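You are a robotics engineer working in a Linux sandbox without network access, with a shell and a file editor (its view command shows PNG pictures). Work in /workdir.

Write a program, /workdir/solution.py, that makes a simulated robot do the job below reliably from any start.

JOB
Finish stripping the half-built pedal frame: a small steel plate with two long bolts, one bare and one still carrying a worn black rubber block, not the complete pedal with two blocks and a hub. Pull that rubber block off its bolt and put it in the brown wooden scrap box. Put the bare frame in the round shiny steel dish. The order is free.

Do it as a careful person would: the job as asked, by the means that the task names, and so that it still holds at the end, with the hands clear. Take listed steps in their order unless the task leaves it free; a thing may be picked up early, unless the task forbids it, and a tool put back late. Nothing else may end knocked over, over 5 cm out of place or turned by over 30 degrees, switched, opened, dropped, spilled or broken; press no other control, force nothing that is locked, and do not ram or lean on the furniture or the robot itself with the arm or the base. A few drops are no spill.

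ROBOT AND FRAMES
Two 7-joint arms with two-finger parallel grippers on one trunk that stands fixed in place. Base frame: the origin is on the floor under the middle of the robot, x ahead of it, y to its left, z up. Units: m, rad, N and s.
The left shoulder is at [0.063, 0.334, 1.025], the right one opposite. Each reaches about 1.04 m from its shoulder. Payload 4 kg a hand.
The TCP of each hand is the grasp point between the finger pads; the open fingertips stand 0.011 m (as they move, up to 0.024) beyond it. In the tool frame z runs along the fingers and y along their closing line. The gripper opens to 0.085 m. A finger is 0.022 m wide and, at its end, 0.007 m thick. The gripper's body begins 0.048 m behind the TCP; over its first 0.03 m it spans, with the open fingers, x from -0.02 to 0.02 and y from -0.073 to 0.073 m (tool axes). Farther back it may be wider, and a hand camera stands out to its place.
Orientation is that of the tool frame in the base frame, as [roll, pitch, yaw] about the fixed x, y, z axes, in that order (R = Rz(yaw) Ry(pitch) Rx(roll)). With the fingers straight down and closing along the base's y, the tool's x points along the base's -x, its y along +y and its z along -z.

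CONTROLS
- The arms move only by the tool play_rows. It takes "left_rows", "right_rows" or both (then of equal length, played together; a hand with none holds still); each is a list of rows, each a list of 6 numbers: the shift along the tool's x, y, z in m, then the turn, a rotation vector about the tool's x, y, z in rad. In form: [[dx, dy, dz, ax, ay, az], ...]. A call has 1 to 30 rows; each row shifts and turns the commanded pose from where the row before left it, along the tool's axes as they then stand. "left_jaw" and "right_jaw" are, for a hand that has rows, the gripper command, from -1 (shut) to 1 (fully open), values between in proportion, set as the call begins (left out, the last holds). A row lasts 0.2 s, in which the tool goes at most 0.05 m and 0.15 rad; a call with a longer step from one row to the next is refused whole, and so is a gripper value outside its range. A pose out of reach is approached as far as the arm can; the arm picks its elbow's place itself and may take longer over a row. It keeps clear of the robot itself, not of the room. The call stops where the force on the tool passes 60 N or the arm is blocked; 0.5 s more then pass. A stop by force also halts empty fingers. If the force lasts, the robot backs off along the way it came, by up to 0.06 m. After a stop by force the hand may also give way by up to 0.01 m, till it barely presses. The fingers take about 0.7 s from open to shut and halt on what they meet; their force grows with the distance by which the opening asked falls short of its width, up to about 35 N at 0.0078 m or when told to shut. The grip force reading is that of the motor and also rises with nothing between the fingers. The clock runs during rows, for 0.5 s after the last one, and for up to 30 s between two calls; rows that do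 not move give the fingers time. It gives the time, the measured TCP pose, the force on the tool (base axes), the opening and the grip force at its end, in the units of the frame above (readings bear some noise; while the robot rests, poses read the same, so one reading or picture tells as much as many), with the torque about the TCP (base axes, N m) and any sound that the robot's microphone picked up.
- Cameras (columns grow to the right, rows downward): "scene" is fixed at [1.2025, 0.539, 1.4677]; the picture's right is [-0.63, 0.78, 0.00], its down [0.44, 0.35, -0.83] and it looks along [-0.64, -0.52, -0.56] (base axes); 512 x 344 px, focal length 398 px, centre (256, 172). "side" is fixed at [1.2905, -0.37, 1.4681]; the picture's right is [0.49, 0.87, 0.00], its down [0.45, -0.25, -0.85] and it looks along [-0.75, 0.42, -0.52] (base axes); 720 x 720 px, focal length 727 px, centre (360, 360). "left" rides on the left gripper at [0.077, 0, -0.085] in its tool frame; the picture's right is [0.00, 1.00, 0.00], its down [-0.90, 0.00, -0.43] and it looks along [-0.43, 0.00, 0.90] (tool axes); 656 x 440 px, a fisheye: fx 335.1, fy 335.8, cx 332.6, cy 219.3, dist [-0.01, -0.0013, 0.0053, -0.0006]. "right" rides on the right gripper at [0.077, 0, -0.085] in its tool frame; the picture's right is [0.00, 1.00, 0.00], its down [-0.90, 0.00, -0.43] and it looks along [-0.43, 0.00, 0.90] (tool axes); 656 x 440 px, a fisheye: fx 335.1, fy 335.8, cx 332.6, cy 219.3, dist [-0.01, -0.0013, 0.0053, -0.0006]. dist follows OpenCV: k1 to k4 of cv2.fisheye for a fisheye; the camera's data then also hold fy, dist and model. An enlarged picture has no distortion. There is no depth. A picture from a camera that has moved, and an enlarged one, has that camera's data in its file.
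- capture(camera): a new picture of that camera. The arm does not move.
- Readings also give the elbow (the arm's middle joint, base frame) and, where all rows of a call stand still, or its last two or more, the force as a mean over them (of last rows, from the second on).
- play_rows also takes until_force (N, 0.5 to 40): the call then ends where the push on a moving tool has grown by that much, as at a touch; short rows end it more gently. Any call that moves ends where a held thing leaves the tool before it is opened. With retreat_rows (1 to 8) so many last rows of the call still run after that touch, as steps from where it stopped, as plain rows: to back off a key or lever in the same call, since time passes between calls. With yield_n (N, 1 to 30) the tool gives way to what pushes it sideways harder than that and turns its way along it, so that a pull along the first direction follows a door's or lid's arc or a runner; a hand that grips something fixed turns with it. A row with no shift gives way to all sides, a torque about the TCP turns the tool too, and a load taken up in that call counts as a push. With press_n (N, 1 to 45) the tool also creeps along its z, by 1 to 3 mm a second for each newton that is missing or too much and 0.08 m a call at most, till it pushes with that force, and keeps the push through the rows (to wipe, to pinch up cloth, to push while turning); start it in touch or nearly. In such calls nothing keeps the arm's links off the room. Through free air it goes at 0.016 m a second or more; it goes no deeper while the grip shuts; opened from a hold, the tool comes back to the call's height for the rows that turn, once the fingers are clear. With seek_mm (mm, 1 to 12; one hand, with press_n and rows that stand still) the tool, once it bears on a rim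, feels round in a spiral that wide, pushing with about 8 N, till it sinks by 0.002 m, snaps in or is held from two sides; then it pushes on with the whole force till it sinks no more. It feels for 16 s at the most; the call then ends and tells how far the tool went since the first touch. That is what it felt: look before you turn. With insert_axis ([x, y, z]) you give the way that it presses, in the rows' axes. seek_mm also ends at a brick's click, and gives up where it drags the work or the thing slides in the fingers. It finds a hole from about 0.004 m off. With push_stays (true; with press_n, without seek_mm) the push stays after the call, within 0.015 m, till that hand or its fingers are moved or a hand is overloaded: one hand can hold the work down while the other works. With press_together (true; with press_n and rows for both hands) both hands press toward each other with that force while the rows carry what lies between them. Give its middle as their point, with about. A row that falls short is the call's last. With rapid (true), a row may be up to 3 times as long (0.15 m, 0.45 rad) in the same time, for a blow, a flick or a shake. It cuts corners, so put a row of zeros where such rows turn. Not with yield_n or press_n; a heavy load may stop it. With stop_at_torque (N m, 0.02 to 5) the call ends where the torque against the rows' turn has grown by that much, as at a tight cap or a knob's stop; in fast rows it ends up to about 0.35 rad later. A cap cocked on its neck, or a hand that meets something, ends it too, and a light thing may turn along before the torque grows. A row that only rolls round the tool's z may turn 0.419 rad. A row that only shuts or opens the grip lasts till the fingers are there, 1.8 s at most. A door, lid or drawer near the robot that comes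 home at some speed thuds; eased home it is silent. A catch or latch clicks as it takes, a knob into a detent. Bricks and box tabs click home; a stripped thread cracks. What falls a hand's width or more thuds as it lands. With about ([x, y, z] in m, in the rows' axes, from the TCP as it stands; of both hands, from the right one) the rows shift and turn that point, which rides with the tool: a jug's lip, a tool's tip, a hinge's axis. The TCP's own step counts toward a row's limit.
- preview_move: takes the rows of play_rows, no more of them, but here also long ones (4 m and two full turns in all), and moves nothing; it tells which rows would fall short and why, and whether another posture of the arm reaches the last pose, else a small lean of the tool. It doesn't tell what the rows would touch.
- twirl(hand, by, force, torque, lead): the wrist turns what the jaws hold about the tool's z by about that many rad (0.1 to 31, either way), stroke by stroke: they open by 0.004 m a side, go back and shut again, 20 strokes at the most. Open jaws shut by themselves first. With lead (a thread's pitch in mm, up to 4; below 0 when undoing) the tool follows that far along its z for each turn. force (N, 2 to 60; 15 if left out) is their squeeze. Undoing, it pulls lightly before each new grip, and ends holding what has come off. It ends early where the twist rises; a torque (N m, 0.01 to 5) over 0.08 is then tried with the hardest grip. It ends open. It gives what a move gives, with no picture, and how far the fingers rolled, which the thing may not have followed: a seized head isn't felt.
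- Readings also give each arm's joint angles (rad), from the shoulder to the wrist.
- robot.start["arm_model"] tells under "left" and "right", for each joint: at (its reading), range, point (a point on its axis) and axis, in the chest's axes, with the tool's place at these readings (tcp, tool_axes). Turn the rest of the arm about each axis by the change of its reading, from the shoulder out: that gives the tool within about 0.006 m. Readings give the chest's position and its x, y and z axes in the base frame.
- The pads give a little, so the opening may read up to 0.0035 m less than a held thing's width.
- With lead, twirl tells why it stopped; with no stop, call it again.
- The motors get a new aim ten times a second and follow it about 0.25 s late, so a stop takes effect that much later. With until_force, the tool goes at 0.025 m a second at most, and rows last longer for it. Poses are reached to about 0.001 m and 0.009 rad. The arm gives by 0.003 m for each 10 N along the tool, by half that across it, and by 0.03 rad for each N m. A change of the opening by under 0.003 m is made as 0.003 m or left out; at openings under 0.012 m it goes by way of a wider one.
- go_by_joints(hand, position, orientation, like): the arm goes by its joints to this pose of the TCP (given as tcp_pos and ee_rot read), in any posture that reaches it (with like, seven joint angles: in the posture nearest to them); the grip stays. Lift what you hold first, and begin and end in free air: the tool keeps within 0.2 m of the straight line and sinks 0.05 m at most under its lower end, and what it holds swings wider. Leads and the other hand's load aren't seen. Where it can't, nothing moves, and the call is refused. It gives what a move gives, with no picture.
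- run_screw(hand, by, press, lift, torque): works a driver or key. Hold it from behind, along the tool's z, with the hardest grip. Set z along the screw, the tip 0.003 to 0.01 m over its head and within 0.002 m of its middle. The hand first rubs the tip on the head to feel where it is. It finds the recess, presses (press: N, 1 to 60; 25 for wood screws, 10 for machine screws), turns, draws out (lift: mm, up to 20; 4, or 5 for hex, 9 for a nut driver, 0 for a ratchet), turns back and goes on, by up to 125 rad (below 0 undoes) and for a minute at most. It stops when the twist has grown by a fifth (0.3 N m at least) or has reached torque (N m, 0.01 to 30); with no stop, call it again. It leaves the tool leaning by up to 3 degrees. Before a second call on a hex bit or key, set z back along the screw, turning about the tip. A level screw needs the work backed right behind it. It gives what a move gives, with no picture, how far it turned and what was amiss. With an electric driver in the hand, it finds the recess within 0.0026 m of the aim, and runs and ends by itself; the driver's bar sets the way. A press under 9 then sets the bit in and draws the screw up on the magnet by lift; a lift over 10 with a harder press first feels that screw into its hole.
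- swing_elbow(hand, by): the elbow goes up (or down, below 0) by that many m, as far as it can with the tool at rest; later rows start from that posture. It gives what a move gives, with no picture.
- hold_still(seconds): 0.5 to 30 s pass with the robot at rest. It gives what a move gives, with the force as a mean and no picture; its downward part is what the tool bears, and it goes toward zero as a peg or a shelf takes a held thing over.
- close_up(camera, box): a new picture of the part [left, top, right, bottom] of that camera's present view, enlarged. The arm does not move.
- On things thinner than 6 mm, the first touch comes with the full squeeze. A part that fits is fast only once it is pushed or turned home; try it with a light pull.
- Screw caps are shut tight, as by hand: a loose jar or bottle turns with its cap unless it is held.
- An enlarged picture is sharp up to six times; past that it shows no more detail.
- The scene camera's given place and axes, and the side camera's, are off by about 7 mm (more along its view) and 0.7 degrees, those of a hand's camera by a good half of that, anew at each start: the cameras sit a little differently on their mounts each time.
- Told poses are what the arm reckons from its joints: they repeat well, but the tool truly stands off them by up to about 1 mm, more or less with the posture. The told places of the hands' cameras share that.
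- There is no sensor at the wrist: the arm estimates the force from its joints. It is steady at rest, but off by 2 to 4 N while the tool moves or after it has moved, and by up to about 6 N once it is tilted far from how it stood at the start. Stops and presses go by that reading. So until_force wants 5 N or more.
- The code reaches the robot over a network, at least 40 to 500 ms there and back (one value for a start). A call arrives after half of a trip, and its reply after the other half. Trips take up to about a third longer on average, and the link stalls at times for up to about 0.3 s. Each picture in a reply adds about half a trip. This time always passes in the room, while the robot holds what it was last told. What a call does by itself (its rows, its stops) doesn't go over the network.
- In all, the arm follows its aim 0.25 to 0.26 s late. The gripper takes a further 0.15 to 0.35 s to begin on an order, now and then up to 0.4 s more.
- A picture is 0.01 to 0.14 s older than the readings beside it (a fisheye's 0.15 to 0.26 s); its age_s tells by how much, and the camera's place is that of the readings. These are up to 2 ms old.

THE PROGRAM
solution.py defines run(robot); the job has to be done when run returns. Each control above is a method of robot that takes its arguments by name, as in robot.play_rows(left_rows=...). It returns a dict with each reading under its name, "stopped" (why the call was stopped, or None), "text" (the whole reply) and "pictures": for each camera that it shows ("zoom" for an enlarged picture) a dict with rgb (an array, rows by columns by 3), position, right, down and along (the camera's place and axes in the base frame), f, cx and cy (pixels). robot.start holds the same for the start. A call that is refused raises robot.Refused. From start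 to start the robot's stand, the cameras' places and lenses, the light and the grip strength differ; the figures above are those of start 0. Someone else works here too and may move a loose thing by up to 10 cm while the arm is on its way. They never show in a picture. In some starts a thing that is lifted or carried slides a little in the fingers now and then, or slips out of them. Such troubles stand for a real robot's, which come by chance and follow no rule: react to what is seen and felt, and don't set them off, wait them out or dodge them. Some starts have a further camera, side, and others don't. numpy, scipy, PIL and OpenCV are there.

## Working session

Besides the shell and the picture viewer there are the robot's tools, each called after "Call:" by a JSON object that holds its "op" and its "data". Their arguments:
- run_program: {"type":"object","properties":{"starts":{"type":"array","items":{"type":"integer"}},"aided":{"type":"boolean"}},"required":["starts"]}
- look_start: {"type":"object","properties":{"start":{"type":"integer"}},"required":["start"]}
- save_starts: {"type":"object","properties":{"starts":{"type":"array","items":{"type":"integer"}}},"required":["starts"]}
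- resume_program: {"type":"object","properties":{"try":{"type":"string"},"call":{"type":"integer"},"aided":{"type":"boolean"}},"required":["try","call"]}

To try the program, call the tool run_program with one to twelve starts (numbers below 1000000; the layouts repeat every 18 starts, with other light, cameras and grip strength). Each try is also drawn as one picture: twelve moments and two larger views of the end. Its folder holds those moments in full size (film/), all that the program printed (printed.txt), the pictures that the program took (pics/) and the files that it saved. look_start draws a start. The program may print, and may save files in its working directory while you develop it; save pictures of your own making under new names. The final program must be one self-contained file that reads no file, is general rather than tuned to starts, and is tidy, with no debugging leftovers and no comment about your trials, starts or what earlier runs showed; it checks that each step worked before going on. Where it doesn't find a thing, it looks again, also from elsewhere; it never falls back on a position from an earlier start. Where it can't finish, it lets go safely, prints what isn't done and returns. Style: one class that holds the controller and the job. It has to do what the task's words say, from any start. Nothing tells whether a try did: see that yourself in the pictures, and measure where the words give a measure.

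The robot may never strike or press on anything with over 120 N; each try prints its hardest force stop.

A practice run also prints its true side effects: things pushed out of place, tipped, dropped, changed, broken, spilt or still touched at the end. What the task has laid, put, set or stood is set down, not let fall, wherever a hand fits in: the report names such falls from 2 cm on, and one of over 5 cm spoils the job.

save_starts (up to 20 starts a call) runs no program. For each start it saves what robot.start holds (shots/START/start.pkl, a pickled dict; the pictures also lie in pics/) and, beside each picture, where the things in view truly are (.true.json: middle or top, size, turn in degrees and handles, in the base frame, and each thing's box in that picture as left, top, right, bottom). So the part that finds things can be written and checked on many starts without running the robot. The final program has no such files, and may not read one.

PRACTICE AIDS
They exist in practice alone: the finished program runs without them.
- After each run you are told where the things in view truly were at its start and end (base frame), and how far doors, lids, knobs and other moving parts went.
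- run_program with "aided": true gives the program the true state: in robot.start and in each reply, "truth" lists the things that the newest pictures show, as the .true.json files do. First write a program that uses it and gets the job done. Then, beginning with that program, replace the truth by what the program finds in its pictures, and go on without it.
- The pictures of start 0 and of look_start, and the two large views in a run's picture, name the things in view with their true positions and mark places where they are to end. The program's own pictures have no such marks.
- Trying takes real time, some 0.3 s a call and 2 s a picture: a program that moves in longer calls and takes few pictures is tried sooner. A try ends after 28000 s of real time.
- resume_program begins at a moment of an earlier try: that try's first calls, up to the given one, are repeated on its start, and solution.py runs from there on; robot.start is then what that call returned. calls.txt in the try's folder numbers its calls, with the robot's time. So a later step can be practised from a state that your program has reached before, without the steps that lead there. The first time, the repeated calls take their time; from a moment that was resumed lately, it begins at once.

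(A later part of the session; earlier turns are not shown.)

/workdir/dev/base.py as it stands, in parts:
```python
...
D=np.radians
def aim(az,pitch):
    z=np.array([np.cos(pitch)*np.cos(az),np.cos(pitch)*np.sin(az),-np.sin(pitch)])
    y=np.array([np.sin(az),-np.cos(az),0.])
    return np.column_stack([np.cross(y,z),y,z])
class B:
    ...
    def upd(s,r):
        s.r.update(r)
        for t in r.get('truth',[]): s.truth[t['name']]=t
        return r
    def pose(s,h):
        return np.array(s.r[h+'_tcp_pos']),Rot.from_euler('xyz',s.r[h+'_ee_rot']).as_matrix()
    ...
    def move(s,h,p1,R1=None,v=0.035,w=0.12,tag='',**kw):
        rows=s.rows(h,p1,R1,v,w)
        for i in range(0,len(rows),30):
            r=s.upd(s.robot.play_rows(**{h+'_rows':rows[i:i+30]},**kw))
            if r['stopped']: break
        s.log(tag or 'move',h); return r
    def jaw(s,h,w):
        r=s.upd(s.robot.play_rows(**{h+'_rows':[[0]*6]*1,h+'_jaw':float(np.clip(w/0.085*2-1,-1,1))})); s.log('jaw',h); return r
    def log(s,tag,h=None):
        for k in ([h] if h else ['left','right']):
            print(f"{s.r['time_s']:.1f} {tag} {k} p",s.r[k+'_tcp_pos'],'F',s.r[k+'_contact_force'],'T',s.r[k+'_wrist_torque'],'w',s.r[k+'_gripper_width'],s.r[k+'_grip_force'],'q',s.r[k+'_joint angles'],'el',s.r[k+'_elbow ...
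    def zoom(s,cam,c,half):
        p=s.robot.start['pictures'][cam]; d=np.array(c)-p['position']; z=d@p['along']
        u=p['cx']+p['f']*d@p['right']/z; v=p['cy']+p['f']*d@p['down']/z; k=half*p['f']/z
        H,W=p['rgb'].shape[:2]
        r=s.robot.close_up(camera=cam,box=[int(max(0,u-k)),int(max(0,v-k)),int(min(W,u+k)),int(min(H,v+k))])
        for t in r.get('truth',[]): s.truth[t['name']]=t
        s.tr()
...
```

```bash
cd /workdir; cat runs/004_start0/printed.txt | sed 's/ el .*\]//' | head -64; cat > dev/mont.py <<'E'
import sys,cv2,numpy as np
out=sys.argv[1]; cols=int(sys.argv[2]); w=int(sys.argv[3]); fs=sys.argv[4:]
ims=[]
for f in fs:
    im=cv2.imread(f); h=int(im.shape[0]*w/im.shape[1]); im=cv2.resize(im,(w,h),interpolation=cv2.INTER_AREA)
    cv2.putText(im,'/'.join(f.replace('/pics','').split('/')[-2:])[:-4],(3,14),0,0.45,(0,255,255),1); ims.append(im)
rows=[]
for i in range(0,len(ims),cols):
    r=ims[i:i+cols]; H=max(x.shape[0] for x in r)
    r=[np.pad(x,((0,H-x.shape[0]),(0,0),(0,0))) for x in r]; r+= [np.zeros((H,w,3),np.uint8)]*(cols-len(r))
    rows.append(np.hstack(r))
cv2.imwrite(out,np.vstack(rows))
E
python3 dev/mont.py pics/m.png 4 380 $(ls runs/004_start0/pics/*.png | grep -v 000_)
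```

```text
7.3 gbj right p [0.4497, -0.3998, 1.0998] F [-0.5, 1.5, -0.1] T [-0.28, -0.23, -0.2] w 0.0852 0.0 q [0.19, -0.173, 0.401, 1.965, -0.059, 0.822, 0.25] 
19.1 gbj left p [0.5498, 0.1003, 1.0499] F [-0.1, -0.9, 0.3] T [0.07, 0.13, 0.2] w 0.0852 0.1 q [0.089, 0.351, -0.696, 1.646, 0.717, 0.922, -1.066] 
21.3 move left p [0.6564, 0.0418, 0.9328] F [1.2, 0.3, -1.5] T [-0.02, 0.05, 0.23] w 0.038 0.1 q [0.848, 0.874, -0.017, 1.415, 1.271, 1.114, -2.171] 
22.5 move left p [0.6696, 0.0517, 0.8918] F [0.7, -0.7, 0.1] T [-0.12, 0.08, 0.36] w 0.038 0.0 q [0.838, 0.944, 0.016, 1.433, 1.325, 1.052, -2.253] 
24.6 move left p [0.7103, 0.0739, 0.8643] F [0.8, -2.7, -0.4] T [0.03, 0.01, 0.59] w 0.038 0.0 q [0.77, 1.009, 0.038, 1.377, 1.358, 0.976, -2.244] 
26.2 jaw left p [0.711, 0.0741, 0.8658] F [1.6, -0.7, 0.7] T [0.03, -0.16, 0.34] w 0.0044 30.9 q [0.77, 1.007, 0.04, 1.377, 1.358, 0.976, -2.244] 
      pedal frame [0.719, 0.098, 0.803] -104.0 0
      rubber block [0.725, 0.121, 0.845] -104.0 0
27.9 move left p [0.7098, 0.0741, 0.8691] F [0.7, -2.2, 0.7] T [0.16, -0.07, 0.37] w 0.0044 30.5 q [0.768, 0.998, 0.038, 1.382, 1.356, 0.976, -2.239] 
32.7 move left p [0.7127, 0.0827, 0.8708] F [-2.4, -0.3, 1.6] T [-0.26, -0.02, 0.31] w 0.0044 31.0 q [-0.34, 1.344, -0.944, 0.93, 2.993, -1.059, -1.478] 
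34.1 move left p [0.7147, 0.0812, 0.8653] F [-4.2, -1.6, 3.7] T [-0.15, 0.05, 0.48] w 0.0044 31.2 q [-0.321, 1.33, -0.859, 0.935, 2.882, -1.056, -1.407] 
      pedal frame [0.731, 0.062, 0.803] 137.0 0
      rubber block [0.748, 0.046, 0.845] 137.0 0
az 46.78991060824608
39.1 move right p [0.6978, -0.0068, 0.938] F [-2.7, -0.7, 0.9] T [0.3, -0.05, -0.38] w 0.0424 0.1 q [0.524, 0.78, 0.405, 1.813, -2.238, 0.873, 2.424] 
40.5 move right p [0.7111, 0.0061, 0.8799] F [-1.6, -0.6, 0.7] T [0.18, 0.12, -0.31] w 0.0424 0.0 q [0.538, 0.927, 0.403, 1.766, -2.365, 0.934, 2.515] 
42.5 move right p [0.7479, 0.0384, 0.8571] F [1.1, -4.6, 0.4] T [0.29, -0.14, -0.37] w 0.0416 0.0 q [0.546, 1.025, 0.384, 1.588, -2.365, 0.853, 2.436] 
44.1 jaw right p [0.7457, 0.0432, 0.8571] F [0.6, 1.2, 0.1] T [0.05, -0.26, -0.6] w 0.022 34.6 q [0.557, 1.025, 0.384, 1.59, -2.374, 0.852, 2.445] 
44.1 both left p [0.7158, 0.0815, 0.8634] F [-3.4, 0.6, -0.8] T [-0.44, 0.26, 0.22] w 0.0044 31.3 q [-0.321, 1.33, -0.855, 0.937, 2.88, -1.049, -1.403] 
44.1 both right p [0.7457, 0.0432, 0.8571] F [0.6, 1.2, 0.1] T [0.05, -0.26, -0.6] w 0.022 34.6 q [0.557, 1.025, 0.384, 1.59, -2.374, 0.852, 2.445] 
      pedal frame [0.732, 0.062, 0.803] 136.0 0
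      rubber block [0.748, 0.046, 0.845] 136.0 0
45.9 pull left p [0.7158, 0.0815, 0.8633] F [-3.8, 0.5, 0.1] T [-0.26, 0.18, 0.19] w 0.0044 31.0 q [-0.321, 1.33, -0.855, 0.935, 2.88, -1.049, -1.405] 
45.9 pull right p [0.7459, 0.0434, 0.8594] F [1.5, 1.2, -1.5] T [-0.09, -0.24, -0.6] w 0.022 35.3 q [0.557, 1.018, 0.384, 1.59, -2.368, 0.846, 2.438] 
46.9 pull left p [0.7158, 0.0816, 0.8633] F [-3.5, 0.6, -0.3] T [-0.32, 0.18, 0.19] w 0.0044 30.9 q [-0.321, 1.33, -0.855, 0.935, 2.88, -1.049, -1.405] 
46.9 pull right p [0.7459, 0.0432, 0.8625] F [1.5, -0.4, -1.6] T [0.01, -0.22, -0.43] w 0.022 34.0 q [0.559, 1.012, 0.384, 1.592, -2.363, 0.843, 2.435] 
47.9 pull left p [0.7161, 0.0816, 0.8634] F [-3.4, 0.5, -0.3] T [-0.31, 0.19, 0.18] w 0.0044 30.9 q [-0.321, 1.33, -0.855, 0.935, 2.88, -1.049, -1.405] 
47.9 pull right p [0.7463, 0.0436, 0.8667] F [2.2, -0.6, -1.8] T [0.02, -0.13, -0.28] w 0.022 35.0 q [0.559, 1.005, 0.384, 1.592, -2.358, 0.84, 2.428] 
49.0 pull left p [0.7164, 0.0812, 0.864] F [-3.3, 0.3, -0.3] T [-0.26, 0.18, 0.1] w 0.0044 31.2 q [-0.319, 1.332, -0.855, 0.93, 2.88, -1.054, -1.405] 
49.0 pull right p [0.7462, 0.0427, 0.871] F [2.7, -1.1, -2.2] T [0.14, -0.05, -0.19] w 0.022 34.6 q [0.548, 0.993, 0.37, 1.593, -2.351, 0.827, 2.433] 
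      pedal frame [0.733, 0.062, 0.818] 136.0 0
      rubber block [0.749, 0.046, 0.86] 136.0 0
50.5 pull left p [0.7162, 0.0811, 0.8636] F [-3.6, 0.5, -0.3] T [-0.28, 0.18, 0.11] w 0.0044 31.1 q [-0.319, 1.332, -0.855, 0.93, 2.88, -1.054, -1.405] 
50.5 pull right p [0.7462, 0.0428, 0.8748] F [2.7, -1.3, -3.8] T [0.35, -0.25, -0.27] w 0.022 34.7 q [0.548, 0.986, 0.368, 1.593, -2.342, 0.824, 2.428] 
51.5 pull left p [0.7165, 0.0813, 0.8637] F [-2.9, 0.5, -0.6] T [-0.33, 0.24, 0.08] w 0.0044 31.4 q [-0.319, 1.332, -0.855, 0.93, 2.88, -1.054, -1.405] 
51.5 pull right p [0.7466, 0.0433, 0.8782] F [1.5, -0.7, -2.4] T [0.15, -0.26, -0.47] w 0.022 34.6 q [0.548, 0.979, 0.368, 1.592, -2.334, 0.817, 2.419] 
52.5 pull left p [0.7165, 0.0813, 0.8636] F [-2.9, 0.5, -0.8] T [-0.36, 0.22, 0.09] w 0.0044 30.8 q [-0.319, 1.332, -0.855, 0.93, 2.88, -1.054, -1.405] 
52.5 pull right p [0.7465, 0.043, 0.8869] F [-0.3, -1.5, -2.2] T [0.2, -0.34, -0.65] w 0.022 34.8 q [0.548, 0.962, 0.37, 1.593, -2.32, 0.808, 2.405] 
53.5 pull left p [0.7163, 0.0811, 0.8637] F [-3.2, 0.3, -0.1] T [-0.24, 0.18, 0.08] w 0.0044 30.9 q [-0.319, 1.332, -0.855, 0.93, 2.88, -1.052, -1.405] 
53.5 pull right p [0.7463, 0.0427, 0.8945] F [1.1, -2.0, -2.4] T [0.4, -0.33, -0.4] w 0.022 34.5 q [0.548, 0.948, 0.37, 1.595, -2.306, 0.801, 2.395] 
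      pedal frame [0.733, 0.062, 0.84] 136.0 0
      rubber block [0.749, 0.045, 0.883] 136.0 0
55.0 pull left p [0.7162, 0.0806, 0.867] F [-6.2, -0.1, 2.0] T [-0.71, 0.05, 0.35] w 0.0044 30.6 q [-0.319, 1.33, -0.859, 0.93, 2.876, -1.058, -1.405] 
55.0 pull right p [0.7464, 0.0424, 0.8979] F [3.2, -1.3, -7.0] T [0.41, -0.48, -0.45] w 0.022 34.5 q [0.552, 0.937, 0.372, 1.595, -2.299, 0.789, 2.386] 
56.0 pull left p [0.7166, 0.0799, 0.8709] F [-5.9, -0.3, 6.9] T [-0.66, 0.08, 0.1] w 0.0044 31.4 q [-0.321, 1.326, -0.862, 0.93, 2.875, -1.059, -1.405] 
56.0 pull right p [0.7466, 0.0416, 0.9022] F [4.0, -1.0, -10.9] T [0.19, -0.5, -0.51] w 0.022 35.1 q [0.555, 0.929, 0.375, 1.597, -2.29, 0.778, 2.381] 
57.0 pull left p [0.7176, 0.0815, 0.8649] F [-1.9, -0.9, -0.1] T [-0.32, 0.07, 0.22] w 0.0044 31.5 q [-0.319, 1.332, -0.857, 0.929, 2.878, -1.054, -1.403] 
57.0 pull right p [0.7454, 0.0432, 0.9191] F [-0.6, -1.3, -1.0] T [0.38, -0.2, -0.06] w 0.022 35.1 q [0.545, 0.897, 0.367, 1.59, -2.236, 0.766, 2.33] 
58.0 pull left p [0.7176, 0.0816, 0.8653] F [-0.9, -1.5, 1.7] T [-0.27, 0.09, 0.17] w 0.0044 31.2 q [-0.319, 1.33, -0.855, 0.929, 2.878, -1.054, -1.405] 
58.0 pull right p [0.7451, 0.0433, 0.9266] F [-1.0, -0.8, -0.7] T [0.34, -0.07, -0.07] w 0.022 35.2 q [0.545, 0.885, 0.367, 1.59, -2.224, 0.761, 2.318] 
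      pedal frame [0.733, 0.06, 0.804] 132.0 3
      rubber block [0.748, 0.046, 0.915] 136.0 0
59.6 pull left p [0.7176, 0.0816, 0.8653] F [-0.7, -1.7, 1.6] T [-0.27, 0.1, 0.15] w 0.0044 31.2 q [-0.319, 1.33, -0.855, 0.929, 2.878, -1.054, -1.405] 
59.6 pull right p [0.7451, 0.0433, 0.9354] F [-1.4, -1.0, -0.1] T [0.16, -0.06, -0.37] w 0.022 35.2 q [0.545, 0.867, 0.367, 1.588, -2.204, 0.75, 2.299] 
60.6 pull left p [0.7176, 0.0816, 0.8653] F [-0.6, -1.7, 1.5] T [-0.27, 0.1, 0.16] w 0.0044 31.1 q [-0.319, 1.33, -0.855, 0.929, 2.878, -1.054, -1.405] 
60.6 pull right p [0.7451, 0.0433, 0.9428] F [-2.3, -0.6, -0.8] T [0.19, -0.18, -0.48] w 0.022 34.7 q [0.545, 0.853, 0.365, 1.585, -2.185, 0.742, 2.281] 
61.6 pull left p [0.7176, 0.0817, 0.8653] F [-0.6, -1.5, 1.7] T [-0.28, 0.1, 0.16] w 0.0044 30.6 q [-0.319, 1.33, -0.855, 0.929, 2.878, -1.054, -1.405] 
61.6 pull right p [0.745, 0.0432, 0.9517] F [-1.3, -1.0, 0.1] T [0.36, -0.06, -0.35] w 0.022 34.5 q [0.543, 0.838, 0.365, 1.583, -2.164, 0.73, 2.258] 
62.6 pull left p [0.7177, 0.0817, 0.8653] F [-0.7, -1.5, 1.8] T [-0.27, 0.1, 0.18] w 0.0044 31.2 q [-0.319, 1.33, -0.855, 0.929, 2.878, -1.054, -1.405] 
62.6 pull right p [0.7459, 0.0433, 0.9592] F [-2.0, -0.8, -0.2] T [0.27, -0.08, -0.38] w 0.022 34.6 q [0.541, 0.826, 0.363, 1.574, -2.142, 0.719, 2.236] 
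      pedal frame [0.733, 0.06, 0.804] 133.0 2
      rubber block [0.749, 0.046, 0.947] 136.0 0
```

View /workdir/pics/m.png

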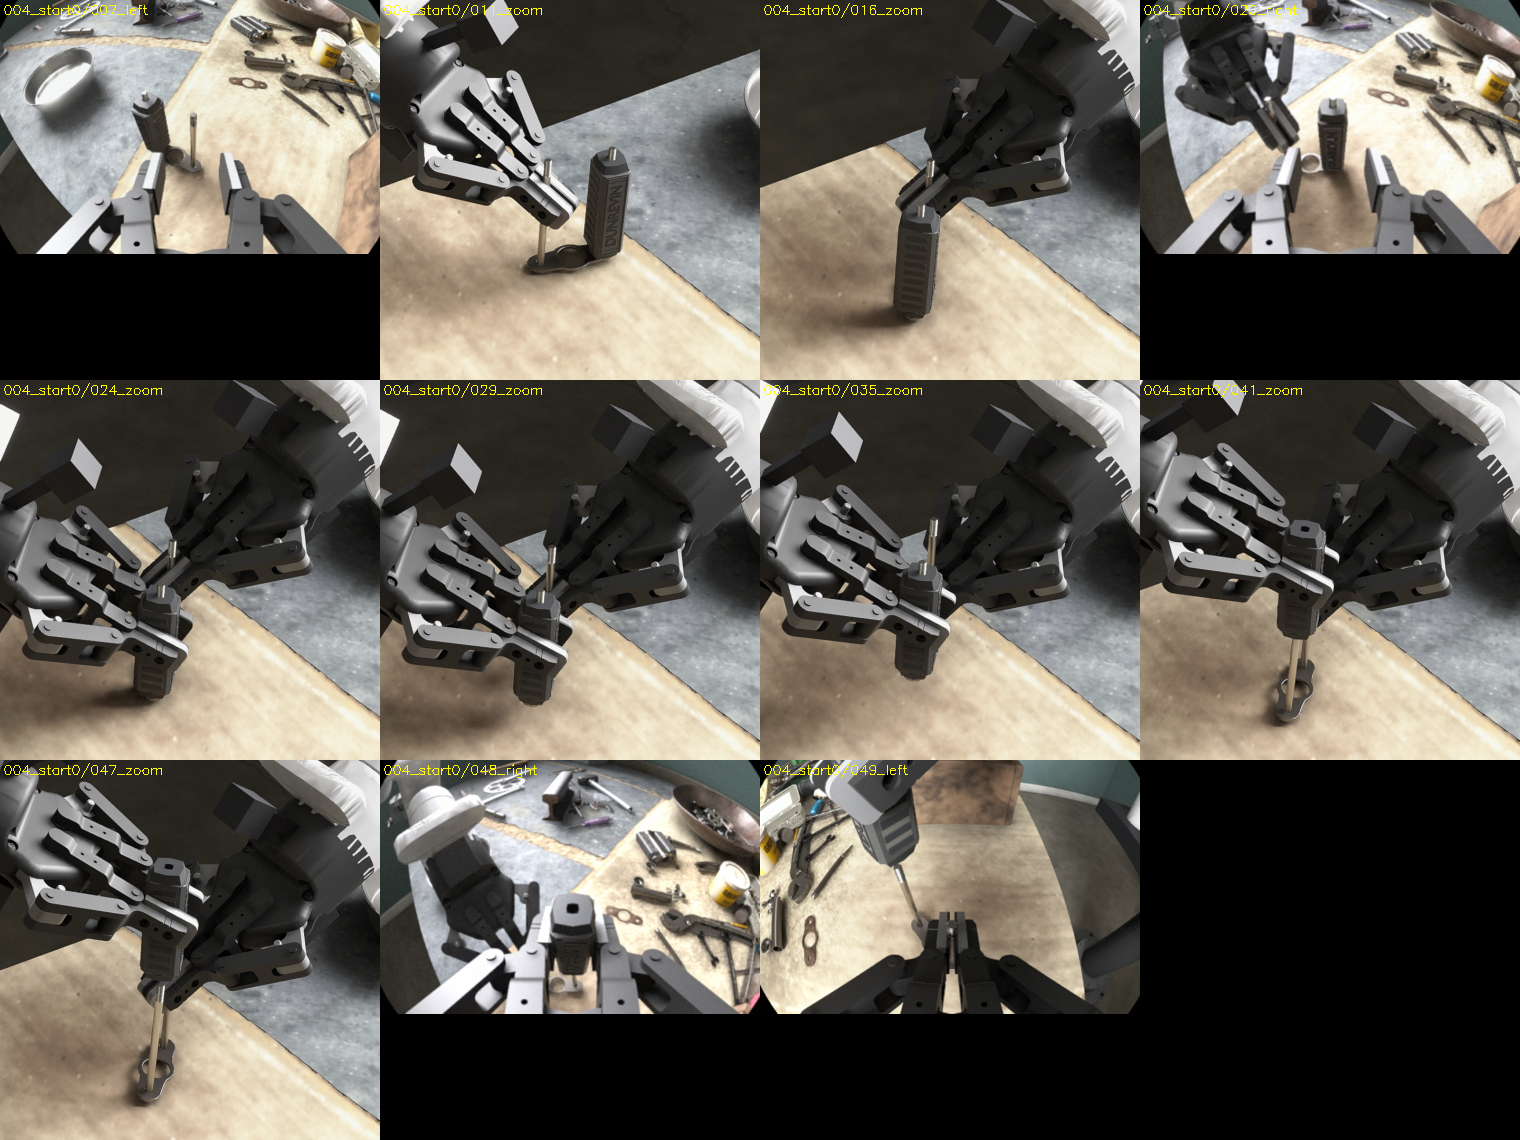

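```bash
cd /workdir; cat > dev/e2.py <<'E'
def run(robot):
    b=B(robot)
    c=np.array(b.truth['pedal frame']['centre']); blk=np.array(b.truth['rubber block']['centre'])
    bolt=2*c-blk; bolt[2]=0.855
    for h,p in (('left',[0.55,0.1,1.05]),):
        r=b.upd(robot.go_by_joints(hand=h,position=p,orientation=list(Rot.from_matrix(aim(0,D(60))).as_euler('xyz')),like=list(b.r[h+'_joint angles'][:6])+[-0.5])); b.log('gbj',h)
    R=aim(D(0),D(30))
    b.jaw('left',0); b.jaw('left',0.03)
    b.move('left',bolt-R[:,2]*0.08+[0,0,0.03],R)
    b.move('left',bolt-R[:,2]*0.06,R)
    for off in (0.006,0.015,-0.003):
        b.move('left',bolt-R[:,2]*off,R,v=0.015)
        b.jaw('left',0)
        b.move('left',bolt-R[:,2]*off+[0,0,0.015],R,v=0.004)
        b.zoom('side',c+[0,0,0.06],0.09)
        b.upd(robot.hold_still(seconds=2))
        b.zoom('side',c+[0,0,0.06],0.09)
        b.move('left',bolt-R[:,2]*off+[0,0,-0.015],R,v=0.002,until_force=15)
        b.jaw('left',0.03)
E
cat dev/base.py dev/e2.py > solution.py
```

```text
(no output)
```

Call:
{"op": "run_program", "data": {"starts": [1,2], "aided": true}}

```text
start 1: the program ran to its end; ended at 66 s after 29 calls; force stops 0; side effects: pedal frame is still touched; picture: runs/005_start1/film.png
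truly, at the start (base frame, m): rubber block middle [0.665, 0.073, 0.845], turned -90.0 degrees; wooden box top [0.68, -0.3, 0.81], turned -90.0 degrees; pedal frame middle [0.665, 0.05, 0.803], turned -90.0 degrees; parts dish top [0.67, 0.3, 0.814], turned -90.0 degrees; old clamp middle [0.616, -0.226, 0.822], turned -100.0 degrees; old link plate middle [0.621, -0.267, 0.827], turned -70.0 degrees; old clamp middle [0.678, -0.267, 0.842], turned -86.0 degrees; old race middle [0.625, -0.298, 0.816], turned -86.0 degrees; worn rubber block middle [0.663, -0.259, 0.822], turned 26.0 degrees; old race middle [0.68, -0.222, 0.816], turned -94.0 degrees; old link plate middle [0.672, -0.305, 0.835], turned -68.0 degrees; wooden box middle [0.68, -0.3, 0.85], turned -90.0 degrees; old clamp middle [0.623, -0.344, 0.817], turned -78.0 degrees; steel parts dish middle [0.67, 0.3, 0.821], turned -90.0 degrees; old link plate middle [0.619, -0.378, 0.821], turned -101.0 degrees; old race middle [0.672, -0.342, 0.816], turned -102.0 degrees
truly, at the end (base frame, m): block bolt middle [0.72, 0.071, 0.814], turned -92.0 degrees; rubber block middle [0.718, 0.071, 0.814], turned -92.0 degrees; wooden box top [0.68, -0.3, 0.81], turned -90.0 degrees; pedal frame middle [0.676, 0.05, 0.812], turned -92.0 degrees; parts dish top [0.67, 0.3, 0.814], turned -90.0 degrees; pedal end plate middle [0.83, 0.02, 0.801], turned -70.0 degrees; centre punch middle [0.83, -0.081, 0.804], turned -108.0 degrees; pedal barrel middle [0.896, 0.01, 0.808], turned 30.0 degrees; bearing cup middle [0.901, 0.043, 0.806], turned -90.0 degrees; old race middle [0.68, -0.222, 0.816], turned -94.0 degrees; old clamp middle [0.616, -0.226, 0.822], turned -100.0 degrees; old link plate middle [0.73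, -0.225, 0.811], turned -86.0 degrees; open spanner middle [0.88, -0.128, 0.804], turned -113.0 degrees; steel parts dish middle [0.67, 0.3, 0.821], turned -90.0 degrees; bearing cone middle [0.94, -0.023, 0.803], turned -90.0 degrees; water pump pliers handle middle [0.911, -0.106, 0.803], turned to 0.0 degrees (shut -30.0, open 1.0)
truly, parts that move: water pump pliers handle turns from -30 (shut) to 1 (open) degrees: 0 at the start, 0 to 0 on the way, 0 at the end
.6616, 0.0275, 0.8467] F [-0.6, 1.0, 5.1] T [-0.01, 0.32, -0.25] w 0.0043 33.8 q [0.459, 0.951, -0.421, 1.838, 2.189, 1.035, -2.543] el [0.3679, 0.1841, 1.271] 
34.7 jaw left p [0.6616, 0.0272, 0.8457] F [-0.4, 0.4, 0.4] T [-0.05, 0.36, -0.36] w 0.0301 0.1 q [0.459, 0.953, -0.421, 1.838, 2.189, 1.035, -2.543] el [0.3679, 0.1841, 1.271] 
36.0 move left p [0.6508, 0.027, 0.8593] F [0.7, 0.8, -1.2] T [-0.11, 0.09, -0.48] w 0.0301 0.0 q [0.463, 0.911, -0.435, 1.862, 2.15, 1.03, -2.522] el [0.359, 0.1869, 1.2851] 
37.7 jaw left p [0.6512, 0.0271, 0.8599] F [0.8, -0.1, 0.2] T [-0.04, 0.17, -0.37] w 0.0043 35.2 q [0.464, 0.911, -0.435, 1.862, 2.15, 1.031, -2.522] el [0.359, 0.1869, 1.2851] 
39.7 move left p [0.6521, 0.0274, 0.8778] F [-0.6, 1.2, -0.5] T [-0.1, 0.05, -0.53] w 0.0043 35.5 q [0.456, 0.871, -0.443, 1.859, 2.115, 1.009, -2.48] el [0.3499, 0.194, 1.2981] 
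      pedal frame [0.665, 0.051, 0.803] -90.0 0
      rubber block [0.665, 0.074, 0.845] -90.0 0
      pedal frame [0.665, 0.051, 0.803] -90.0 0
      rubber block [0.665, 0.074, 0.845] -90.0 0
48.1 move left p [0.653, 0.0271, 0.8502] F [-1.3, 0.5, 5.5] T [-0.06, 0.11, -0.13] w 0.0043 35.0 q [0.464, 0.939, -0.433, 1.857, 2.173, 1.051, -2.545] el [0.3649, 0.184, 1.275] 
50.5 jaw left p [0.6528, 0.0271, 0.8501] F [-0.7, -0.3, 0.7] T [-0.04, 0.25, -0.23] w 0.0301 0.1 q [0.464, 0.939, -0.433, 1.857, 2.173, 1.052, -2.545] el [0.3649, 0.184, 1.275] 
51.9 move left p [0.6674, 0.0267, 0.8506] F [0.0, 0.3, -0.1] T [-0.11, 0.19, -0.38] w 0.0301 0.0 q [0.445, 0.944, -0.431, 1.817, 2.171, 1.012, -2.512] el [0.3691, 0.1891, 1.2739] 
53.8 jaw left p [0.6677, 0.0266, 0.8512] F [0.0, -0.2, 2.6] T [0.1, 0.19, -0.35] w 0.004 34.6 q [0.447, 0.942, -0.429, 1.817, 2.171, 1.014, -2.51] el [0.3681, 0.189, 1.2741] 
55.8 move left p [0.6674, 0.027, 0.8686] F [-1.1, 0.7, -0.1] T [-0.18, 0.24, -0.58] w 0.004 33.8 q [0.436, 0.902, -0.438, 1.824, 2.15, 0.99, -2.477] el [0.36, 0.1961, 1.287] 
      pedal frame [0.665, 0.05, 0.803] -90.0 0
      rubber block [0.665, 0.073, 0.845] -90.0 0
      pedal frame [0.665, 0.05, 0.803] -90.0 0
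      rubber block [0.665, 0.073, 0.845] -90.0 0
64.2 move left p [0.6691, 0.0271, 0.8401] F [-1.4, 1.8, 5.2] T [0.02, 0.2, -0.38] w 0.004 34.0 q [0.449, 0.974, -0.428, 1.813, 2.197, 1.035, -2.534] el [0.3751, 0.1849, 1.2641] 
66.2 jaw left p [0.6687, 0.0271, 0.8398] F [-1.7, 1.7, -0.6] T [-0.03, 0.21, -0.46] w 0.0301 0.0 q [0.447, 0.972, -0.428, 1.815, 2.196, 1.033, -2.531] el [0.375, 0.1859, 1.264]

start 2: the program ran to its end; ended at 59 s after 29 calls; force stops 0; side effects: pedal block is still touched; picture: runs/005_start2/film.png
truly, at the start (base frame, m): rubber block middle [0.715, 0.073, 0.845], turned -90.0 degrees; wooden box top [0.73, -0.3, 0.81], turned -90.0 degrees; pedal frame middle [0.715, 0.05, 0.803], turned -90.0 degrees; parts dish top [0.72, 0.3, 0.814], turned -90.0 degrees; old clamp middle [0.666, -0.226, 0.822], turned -100.0 degrees; old link plate middle [0.671, -0.267, 0.827], turned -70.0 degrees; old race middle [0.675, -0.298, 0.816], turned -86.0 degrees; old clamp middle [0.728, -0.267, 0.842], turned -86.0 degrees; worn rubber block middle [0.713, -0.259, 0.822], turned 26.0 degrees; old race middle [0.73, -0.222, 0.816], turned -94.0 degrees; old clamp middle [0.673, -0.344, 0.817], turned -78.0 degrees; old link plate middle [0.722, -0.305, 0.835], turned -68.0 degrees; wooden box middle [0.73, -0.3, 0.85], turned -90.0 degrees; old link plate middle [0.669, -0.378, 0.821], turned -101.0 degrees
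truly, at the end (base frame, m): block bolt middle [0.718, 0.073, 0.847], turned -91.0 degrees; rubber block middle [0.718, 0.073, 0.845], turned -91.0 degrees; wooden box top [0.73, -0.3, 0.81], turned -90.0 degrees; pedal frame middle [0.715, 0.05, 0.803], turned -91.0 degrees; parts dish top [0.72, 0.3, 0.814], turned -90.0 degrees; pedal end plate middle [0.88, 0.02, 0.801], turned -70.0 degrees; centre punch middle [0.88, -0.081, 0.804], turned -108.0 degrees; pedal barrel middle [0.946, 0.01, 0.808], turned 30.0 degrees; bearing cup middle [0.951, 0.043, 0.806], turned -90.0 degrees; old race middle [0.73, -0.222, 0.816], turned -94.0 degrees; old clamp middle [0.666, -0.226, 0.822], turned -100.0 degrees; old link plate middle [0.78, -0.225, 0.811], turned -86.0 degrees; open spanner middle [0.93, -0.128, 0.804], turned -113.0 degrees; keyed washer middle [0.976, -0.03, 0.801], turned -90.0 degrees; keyed washer middle [0.984, -0.01, 0.801], turned -90.0 degrees; steel parts dish middle [0.72, 0.3, 0.821], turned -90.0 degrees
845] -90.0 1
29.8 move left p [0.7098, 0.027, 0.846] F [1.1, -2.5, 5.6] T [0.16, 0.24, 0.31] w 0.0044 36.1 q [0.469, 0.967, -0.318, 1.707, 2.18, 0.89, -2.498] el [0.3698, 0.1789, 1.266] 
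31.5 jaw left p [0.7096, 0.027, 0.8458] F [1.3, -2.2, 0.0] T [0.25, 0.21, 0.37] w 0.03 0.0 q [0.469, 0.967, -0.318, 1.707, 2.18, 0.89, -2.498] el [0.37, 0.179, 1.2649] 
32.6 move left p [0.7018, 0.0269, 0.8588] F [1.4, -1.1, -3.5] T [0.09, -0.11, 0.15] w 0.03 0.1 q [0.473, 0.93, -0.325, 1.728, 2.145, 0.883, -2.47] el [0.3621, 0.182, 1.278] 
34.1 jaw left p [0.7022, 0.027, 0.8596] F [1.1, -0.7, -0.7] T [0.11, -0.16, 0.17] w 0.0044 37.1 q [0.469, 0.927, -0.326, 1.726, 2.143, 0.878, -2.47] el [0.3621, 0.1831, 1.2791] 
35.9 move left p [0.7022, 0.0272, 0.8777] F [1.3, -1.3, -1.3] T [0.11, -0.07, 0.17] w 0.0044 36.6 q [0.471, 0.892, -0.33, 1.723, 2.098, 0.866, -2.423] el [0.353, 0.1872, 1.2909] 
      pedal frame [0.715, 0.05, 0.803] -90.0 1
      rubber block [0.715, 0.073, 0.845] -90.0 1
      pedal frame [0.715, 0.05, 0.803] -90.0 1
      rubber block [0.715, 0.073, 0.845] -90.0 1
43.3 move left p [0.7026, 0.027, 0.8505] F [0.9, -0.9, 6.0] T [0.09, 0.15, 0.16] w 0.0044 36.9 q [0.473, 0.955, -0.328, 1.726, 2.169, 0.909, -2.499] el [0.367, 0.1789, 1.27] 
45.5 jaw left p [0.7024, 0.027, 0.8502] F [0.5, -0.6, 0.5] T [0.11, 0.25, 0.11] w 0.03 0.1 q [0.473, 0.955, -0.328, 1.726, 2.169, 0.911, -2.499] el [0.367, 0.1789, 1.27] 
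46.7 move left p [0.7165, 0.0268, 0.8509] F [-0.6, -0.7, -2.0] T [0.0, -0.27, 0.13] w 0.03 0.0 q [0.456, 0.956, -0.326, 1.682, 2.154, 0.859, -2.447] el [0.3699, 0.184, 1.269] 
48.2 jaw left p [0.7171, 0.0271, 0.8518] F [-0.5, -0.6, -0.1] T [0.02, -0.18, 0.14] w 0.004 35.6 q [0.454, 0.956, -0.326, 1.682, 2.155, 0.859, -2.449] el [0.3701, 0.1851, 1.269] 
49.9 move left p [0.7173, 0.0274, 0.868] F [0.8, -0.3, -1.3] T [0.08, -0.13, 0.1] w 0.004 35.8 q [0.454, 0.927, -0.33, 1.682, 2.124, 0.853, -2.419] el [0.3641, 0.1882, 1.279] 
      pedal frame [0.715, 0.05, 0.803] -90.0 0
      rubber block [0.715, 0.073, 0.845] -90.0 0
      pedal frame [0.715, 0.05, 0.803] -90.0 0
      rubber block [0.715, 0.073, 0.845] -90.0 0
57.1 move left p [0.7181, 0.0271, 0.8413] F [0.7, -0.6, 5.4] T [-0.03, 0.25, 0.19] w 0.004 35.8 q [0.456, 0.986, -0.328, 1.679, 2.182, 0.887, -2.478] el [0.3759, 0.1811, 1.2589] 
58.9 jaw left p [0.7179, 0.0271, 0.841] F [0.0, -1.2, 0.1] T [0.06, 0.11, 0.26] w 0.03 0.1 q [0.456, 0.986, -0.328, 1.679, 2.18, 0.887, -2.477] el [0.3759, 0.1811, 1.2589]
```

```bash
cd /workdir; for d in $(ls -d runs/* | tail -2); do cat $d/printed.txt | sed 's/ q \[.*\]//'; done
```

```text
11.6 gbj left p [0.5499, 0.0997, 1.0499] F [0.8, 0.8, -0.1] T [-0.13, 0.22, -0.18] w 0.0853 0.0 
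13.7 jaw left p [0.5499, 0.0997, 1.0502] F [0.8, 0.8, -0.1] T [-0.13, 0.23, -0.19] w 0.0 27.4 
15.3 jaw left p [0.5499, 0.0997, 1.0502] F [0.8, 0.8, -0.1] T [-0.13, 0.23, -0.18] w 0.0301 0.0 
17.8 move left p [0.5966, 0.0268, 0.925] F [-1.5, 0.3, 0.0] T [-0.09, 0.24, -0.29] w 0.0301 0.0 
19.1 move left p [0.6126, 0.0278, 0.8846] F [-0.2, 0.2, 1.1] T [-0.1, 0.47, -0.34] w 0.0301 0.0 
20.9 move left p [0.6594, 0.0281, 0.8577] F [-0.3, 1.4, 0.1] T [-0.18, 0.28, -0.34] w 0.0301 0.0 
22.6 jaw left p [0.6593, 0.0272, 0.8582] F [-0.3, 0.0, 1.9] T [-0.16, 0.25, -0.37] w 0.0043 34.2 
24.3 move left p [0.6597, 0.0277, 0.8735] F [-1.0, 1.8, 2.2] T [-0.13, 0.35, -0.47] w 0.0043 34.1 
      pedal frame [0.665, 0.051, 0.803] -90.0 0
      rubber block [0.665, 0.074, 0.845] -90.0 0
      pedal frame [0.665, 0.051, 0.803] -90.0 0
      rubber block [0.665, 0.074, 0.845] -90.0 0
32.8 move left p [0.6616, 0.0275, 0.8467] F [-0.6, 1.0, 5.1] T [-0.01, 0.32, -0.25] w 0.0043 33.8 
34.7 jaw left p [0.6616, 0.0272, 0.8457] F [-0.4, 0.4, 0.4] T [-0.05, 0.36, -0.36] w 0.0301 0.1 
36.0 move left p [0.6508, 0.027, 0.8593] F [0.7, 0.8, -1.2] T [-0.11, 0.09, -0.48] w 0.0301 0.0 
37.7 jaw left p [0.6512, 0.0271, 0.8599] F [0.8, -0.1, 0.2] T [-0.04, 0.17, -0.37] w 0.0043 35.2 
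39.7 move left p [0.6521, 0.0274, 0.8778] F [-0.6, 1.2, -0.5] T [-0.1, 0.05, -0.53] w 0.0043 35.5 
      pedal frame [0.665, 0.051, 0.803] -90.0 0
      rubber block [0.665, 0.074, 0.845] -90.0 0
      pedal frame [0.665, 0.051, 0.803] -90.0 0
      rubber block [0.665, 0.074, 0.845] -90.0 0
48.1 move left p [0.653, 0.0271, 0.8502] F [-1.3, 0.5, 5.5] T [-0.06, 0.11, -0.13] w 0.0043 35.0 
50.5 jaw left p [0.6528, 0.0271, 0.8501] F [-0.7, -0.3, 0.7] T [-0.04, 0.25, -0.23] w 0.0301 0.1 
51.9 move left p [0.6674, 0.0267, 0.8506] F [0.0, 0.3, -0.1] T [-0.11, 0.19, -0.38] w 0.0301 0.0 
53.8 jaw left p [0.6677, 0.0266, 0.8512] F [0.0, -0.2, 2.6] T [0.1, 0.19, -0.35] w 0.004 34.6 
55.8 move left p [0.6674, 0.027, 0.8686] F [-1.1, 0.7, -0.1] T [-0.18, 0.24, -0.58] w 0.004 33.8 
      pedal frame [0.665, 0.05, 0.803] -90.0 0
      rubber block [0.665, 0.073, 0.845] -90.0 0
      pedal frame [0.665, 0.05, 0.803] -90.0 0
      rubber block [0.665, 0.073, 0.845] -90.0 0
64.2 move left p [0.6691, 0.0271, 0.8401] F [-1.4, 1.8, 5.2] T [0.02, 0.2, -0.38] w 0.004 34.0 
66.2 jaw left p [0.6687, 0.0271, 0.8398] F [-1.7, 1.7, -0.6] T [-0.03, 0.21, -0.46] w 0.0301 0.0 
11.5 gbj left p [0.5498, 0.0997, 1.0494] F [1.0, 0.3, -0.3] T [-0.21, 0.21, 0.0] w 0.0852 0.2 
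13.2 jaw left p [0.5502, 0.1001, 1.0493] F [1.3, -0.3, -0.7] T [0.0, 0.17, 0.11] w 0.0 31.5 
14.7 jaw left p [0.5502, 0.1, 1.0494] F [1.2, -0.2, -0.7] T [0.0, 0.15, 0.11] w 0.03 0.0 
16.9 move left p [0.645, 0.0263, 0.926] F [1.2, -0.7, -0.3] T [0.11, 0.2, -0.04] w 0.03 0.0 
18.1 move left p [0.6631, 0.0268, 0.8852] F [-0.9, -0.8, -0.4] T [-0.02, 0.01, 0.15] w 0.03 0.0 
19.6 move left p [0.7104, 0.027, 0.858] F [0.0, -0.9, -0.5] T [0.03, 0.02, 0.05] w 0.03 0.1 
21.1 jaw left p [0.7105, 0.0268, 0.8592] F [0.4, -0.6, 0.8] T [-0.05, -0.11, -0.01] w 0.0044 36.1 
22.7 move left p [0.7092, 0.0269, 0.8723] F [0.6, -0.6, -2.0] T [-0.05, -0.29, -0.03] w 0.0044 36.5 
      pedal frame [0.715, 0.05, 0.803] -90.0 1
      rubber block [0.714, 0.073, 0.845] -90.0 1
      pedal frame [0.715, 0.05, 0.803] -90.0 1
      rubber block [0.714, 0.073, 0.845] -90.0 1
29.8 move left p [0.7098, 0.027, 0.846] F [1.1, -2.5, 5.6] T [0.16, 0.24, 0.31] w 0.0044 36.1 
31.5 jaw left p [0.7096, 0.027, 0.8458] F [1.3, -2.2, 0.0] T [0.25, 0.21, 0.37] w 0.03 0.0 
32.6 move left p [0.7018, 0.0269, 0.8588] F [1.4, -1.1, -3.5] T [0.09, -0.11, 0.15] w 0.03 0.1 
34.1 jaw left p [0.7022, 0.027, 0.8596] F [1.1, -0.7, -0.7] T [0.11, -0.16, 0.17] w 0.0044 37.1 
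35.9 move left p [0.7022, 0.0272, 0.8777] F [1.3, -1.3, -1.3] T [0.11, -0.07, 0.17] w 0.0044 36.6 
      pedal frame [0.715, 0.05, 0.803] -90.0 1
      rubber block [0.715, 0.073, 0.845] -90.0 1
      pedal frame [0.715, 0.05, 0.803] -90.0 1
      rubber block [0.715, 0.073, 0.845] -90.0 1
43.3 move left p [0.7026, 0.027, 0.8505] F [0.9, -0.9, 6.0] T [0.09, 0.15, 0.16] w 0.0044 36.9 
45.5 jaw left p [0.7024, 0.027, 0.8502] F [0.5, -0.6, 0.5] T [0.11, 0.25, 0.11] w 0.03 0.1 
46.7 move left p [0.7165, 0.0268, 0.8509] F [-0.6, -0.7, -2.0] T [0.0, -0.27, 0.13] w 0.03 0.0 
48.2 jaw left p [0.7171, 0.0271, 0.8518] F [-0.5, -0.6, -0.1] T [0.02, -0.18, 0.14] w 0.004 35.6 
49.9 move left p [0.7173, 0.0274, 0.868] F [0.8, -0.3, -1.3] T [0.08, -0.13, 0.1] w 0.004 35.8 
      pedal frame [0.715, 0.05, 0.803] -90.0 0
      rubber block [0.715, 0.073, 0.845] -90.0 0
      pedal frame [0.715, 0.05, 0.803] -90.0 0
      rubber block [0.715, 0.073, 0.845] -90.0 0
57.1 move left p [0.7181, 0.0271, 0.8413] F [0.7, -0.6, 5.4] T [-0.03, 0.25, 0.19] w 0.004 35.8 
58.9 jaw left p [0.7179, 0.0271, 0.841] F [0.0, -1.2, 0.1] T [0.06, 0.11, 0.26] w 0.03 0.1 
```

```bash
cd /workdir; ls runs/005_start1/film runs/005_start1/pics; python3 dev/mont.py pics/m.png 3 480 $(ls runs/005_start1/pics/*zoom.png | sed -n '1p;3p;6p') $(ls runs/005_start1/film/*.png | tail -2) $(ls runs/005_start2/pics/*zoom.png | tail -1)
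```

```text
runs/005_start1/film:
00_0s.png
01_12s.png
02_18s.png
03_24s.png
04_33s.png
05_40s.png
06_40s.png
07_48s.png
08_54s.png
09_59s.png
10_66s.png
11_66s.png

runs/005_start1/pics:
000_left.json
000_left.png
000_right.json
000_right.png
000_scene.json
000_scene.png
000_side.json
000_side.png
012_zoom.json
012_zoom.png
014_zoom.json
014_zoom.png
022_zoom.json
022_zoom.png
024_zoom.json
024_zoom.png
032_zoom.json
032_zoom.png
035_zoom.json
035_zoom.png
```

View /workdir/pics/m.png

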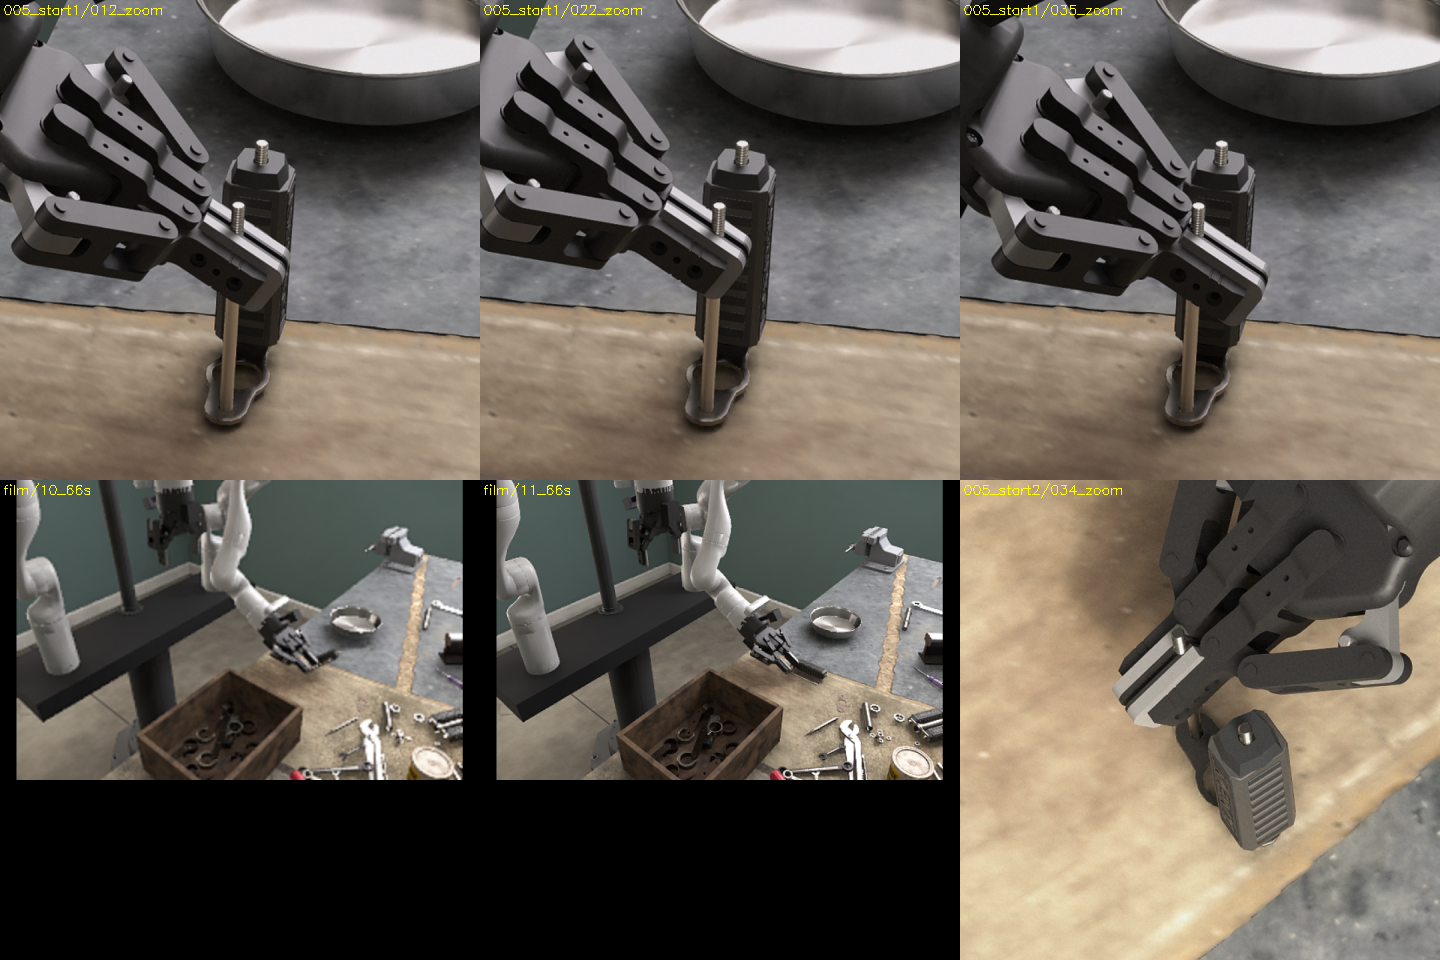

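```bash
cd /workdir; cat >> dev/base.py <<'E'
_LOG=open('log.txt','w')
def print(*a):
    _LOG.write(' '.join(map(str,a))+'\n'); _LOG.flush()
E
cat > dev/e3.py <<'E'
def run(robot):
    b=B(robot)
    c=np.array(b.truth['pedal frame']['centre']); blk=np.array(b.truth['rubber block']['centre'])
    for h,p in (('right',[0.55,-0.2,1.05]),('left',[0.55,0.3,1.05]),):
        r=b.upd(robot.go_by_joints(hand=h,position=p,orientation=list(Rot.from_matrix(aim(0,D(60))).as_euler('xyz')),like=list(b.r[h+'_joint angles'][:6])+[-0.5])); b.log('gbj',h)
    R=aim(D(90),D(45))
    corner=R@[-0.011,0,0.022]
    g=np.array([c[0],c[1]-0.003,0.8])-corner
    b.move('right',g-R[:,2]*0.06+[0,0,0.08],R,right_jaw=-0.1)
    b.move('right',g-R[:,2]*0.06+[0,0,0.01],R)
    b.move('right',g+[0,0,0.008],R,v=0.015)
    b.zoom('side',c+[0,0,0.04],0.09)
    b.move('right',g+[0,0,-0.01],R,v=0.001,until_force=8)
    b.upd(robot.hold_still(seconds=0.5)); b.log('still','right')
    p,_=b.pose('right')
    b.move('right',p+[0,0,0.0015],R)
    b.zoom('side',c+[0,0,0.02],0.05)
    b.jaw('right',0)
    b.zoom('side',c+[0,0,0.02],0.05)
    b.move('right',p+[0,0,0.02],R,v=0.005)
    b.zoom('side',c+[0,0,0.06],0.09)
    b.upd(robot.hold_still(seconds=3))
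    b.zoom('side',c+[0,0,0.06],0.09)
    b.move('right',p+[0,0,0.001],R,v=0.003)
    blk[2]=0.862
    R2=aim(D(-90),D(25))
    b.move('left',blk-R2[:,2]*0.08+[0,0,0.05],R2,left_jaw=0.1)
    b.move('left',blk-R2[:,2]*0.06,R2)
    b.move('left',blk-R2[:,2]*0.008,R2,v=0.015)
    b.jaw('left',0); b.log('both')
    b.zoom('side',c+[0,0,0.06],0.1)
    for i in range(14):
        r=b.upd(robot.play_rows(left_rows=[list(R2.T@[0,0,0.002])+[0,0,0]])); b.log('pull')
    b.zoom('side',c+[0,0,0.06],0.1)
    p2,_=b.pose('left')
    b.move('left',p2+[0,0,0.085],R2,v=0.01); b.log('both')
    b.zoom('side',c+[0,0,0.06],0.1)
E
cat dev/base.py dev/e3.py > solution.py
```

```text
(no output)
```

Call:
{"op": "run_program", "data": {"starts": [0], "aided": true}}

```text
start 0: the program ran to its end; ended at 72 s after 39 calls; force stops 0; side effects: pedal frame is still touched; pedal block is still touched; picture: runs/006_start0/film.png
truly, at the start (base frame, m): rubber block middle [0.715, 0.123, 0.845], turned -90.0 degrees; wooden box top [0.73, -0.25, 0.81], turned -90.0 degrees; pedal frame middle [0.715, 0.1, 0.803], turned -90.0 degrees; parts dish top [0.72, 0.35, 0.814], turned -90.0 degrees; old clamp middle [0.666, -0.176, 0.822], turned -100.0 degrees
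truly, at the end (base frame, m): block bolt middle [0.714, 0.132, 0.873], turned -90.0 degrees; rubber block middle [0.713, 0.131, 0.872], turned -90.0 degrees; wooden box top [0.73, -0.25, 0.81], turned -90.0 degrees; pedal frame middle [0.713, 0.111, 0.827], turned -90.0 degrees; parts dish top [0.72, 0.35, 0.814], turned -90.0 degrees; pedal end plate middle [0.88, 0.07, 0.801], turned -70.0 degrees; centre punch middle [0.88, -0.031, 0.804], turned -108.0 degrees; steel parts dish middle [0.72, 0.35, 0.821], turned -90.0 degrees; pedal barrel middle [0.946, 0.06, 0.808], turned 30.0 degrees; bearing cup middle [0.951, 0.093, 0.806], turned -90.0 degrees; old race middle [0.73, -0.172, 0.816], turned -94.0 degrees; keyed washer middle [0.976, 0.02, 0.801], turned -90.0 degrees; old clamp middle [0.666, -0.176, 0.822], turned -100.0 degrees; keyed washer middle [0.985, 0.04, 0.801], turned -90.0 degrees; open spanner middle [0.93, -0.078, 0.804], turned -113.0 degrees; bearing cone middle [0.99, 0.027, 0.803], turned -90.0 degrees
```

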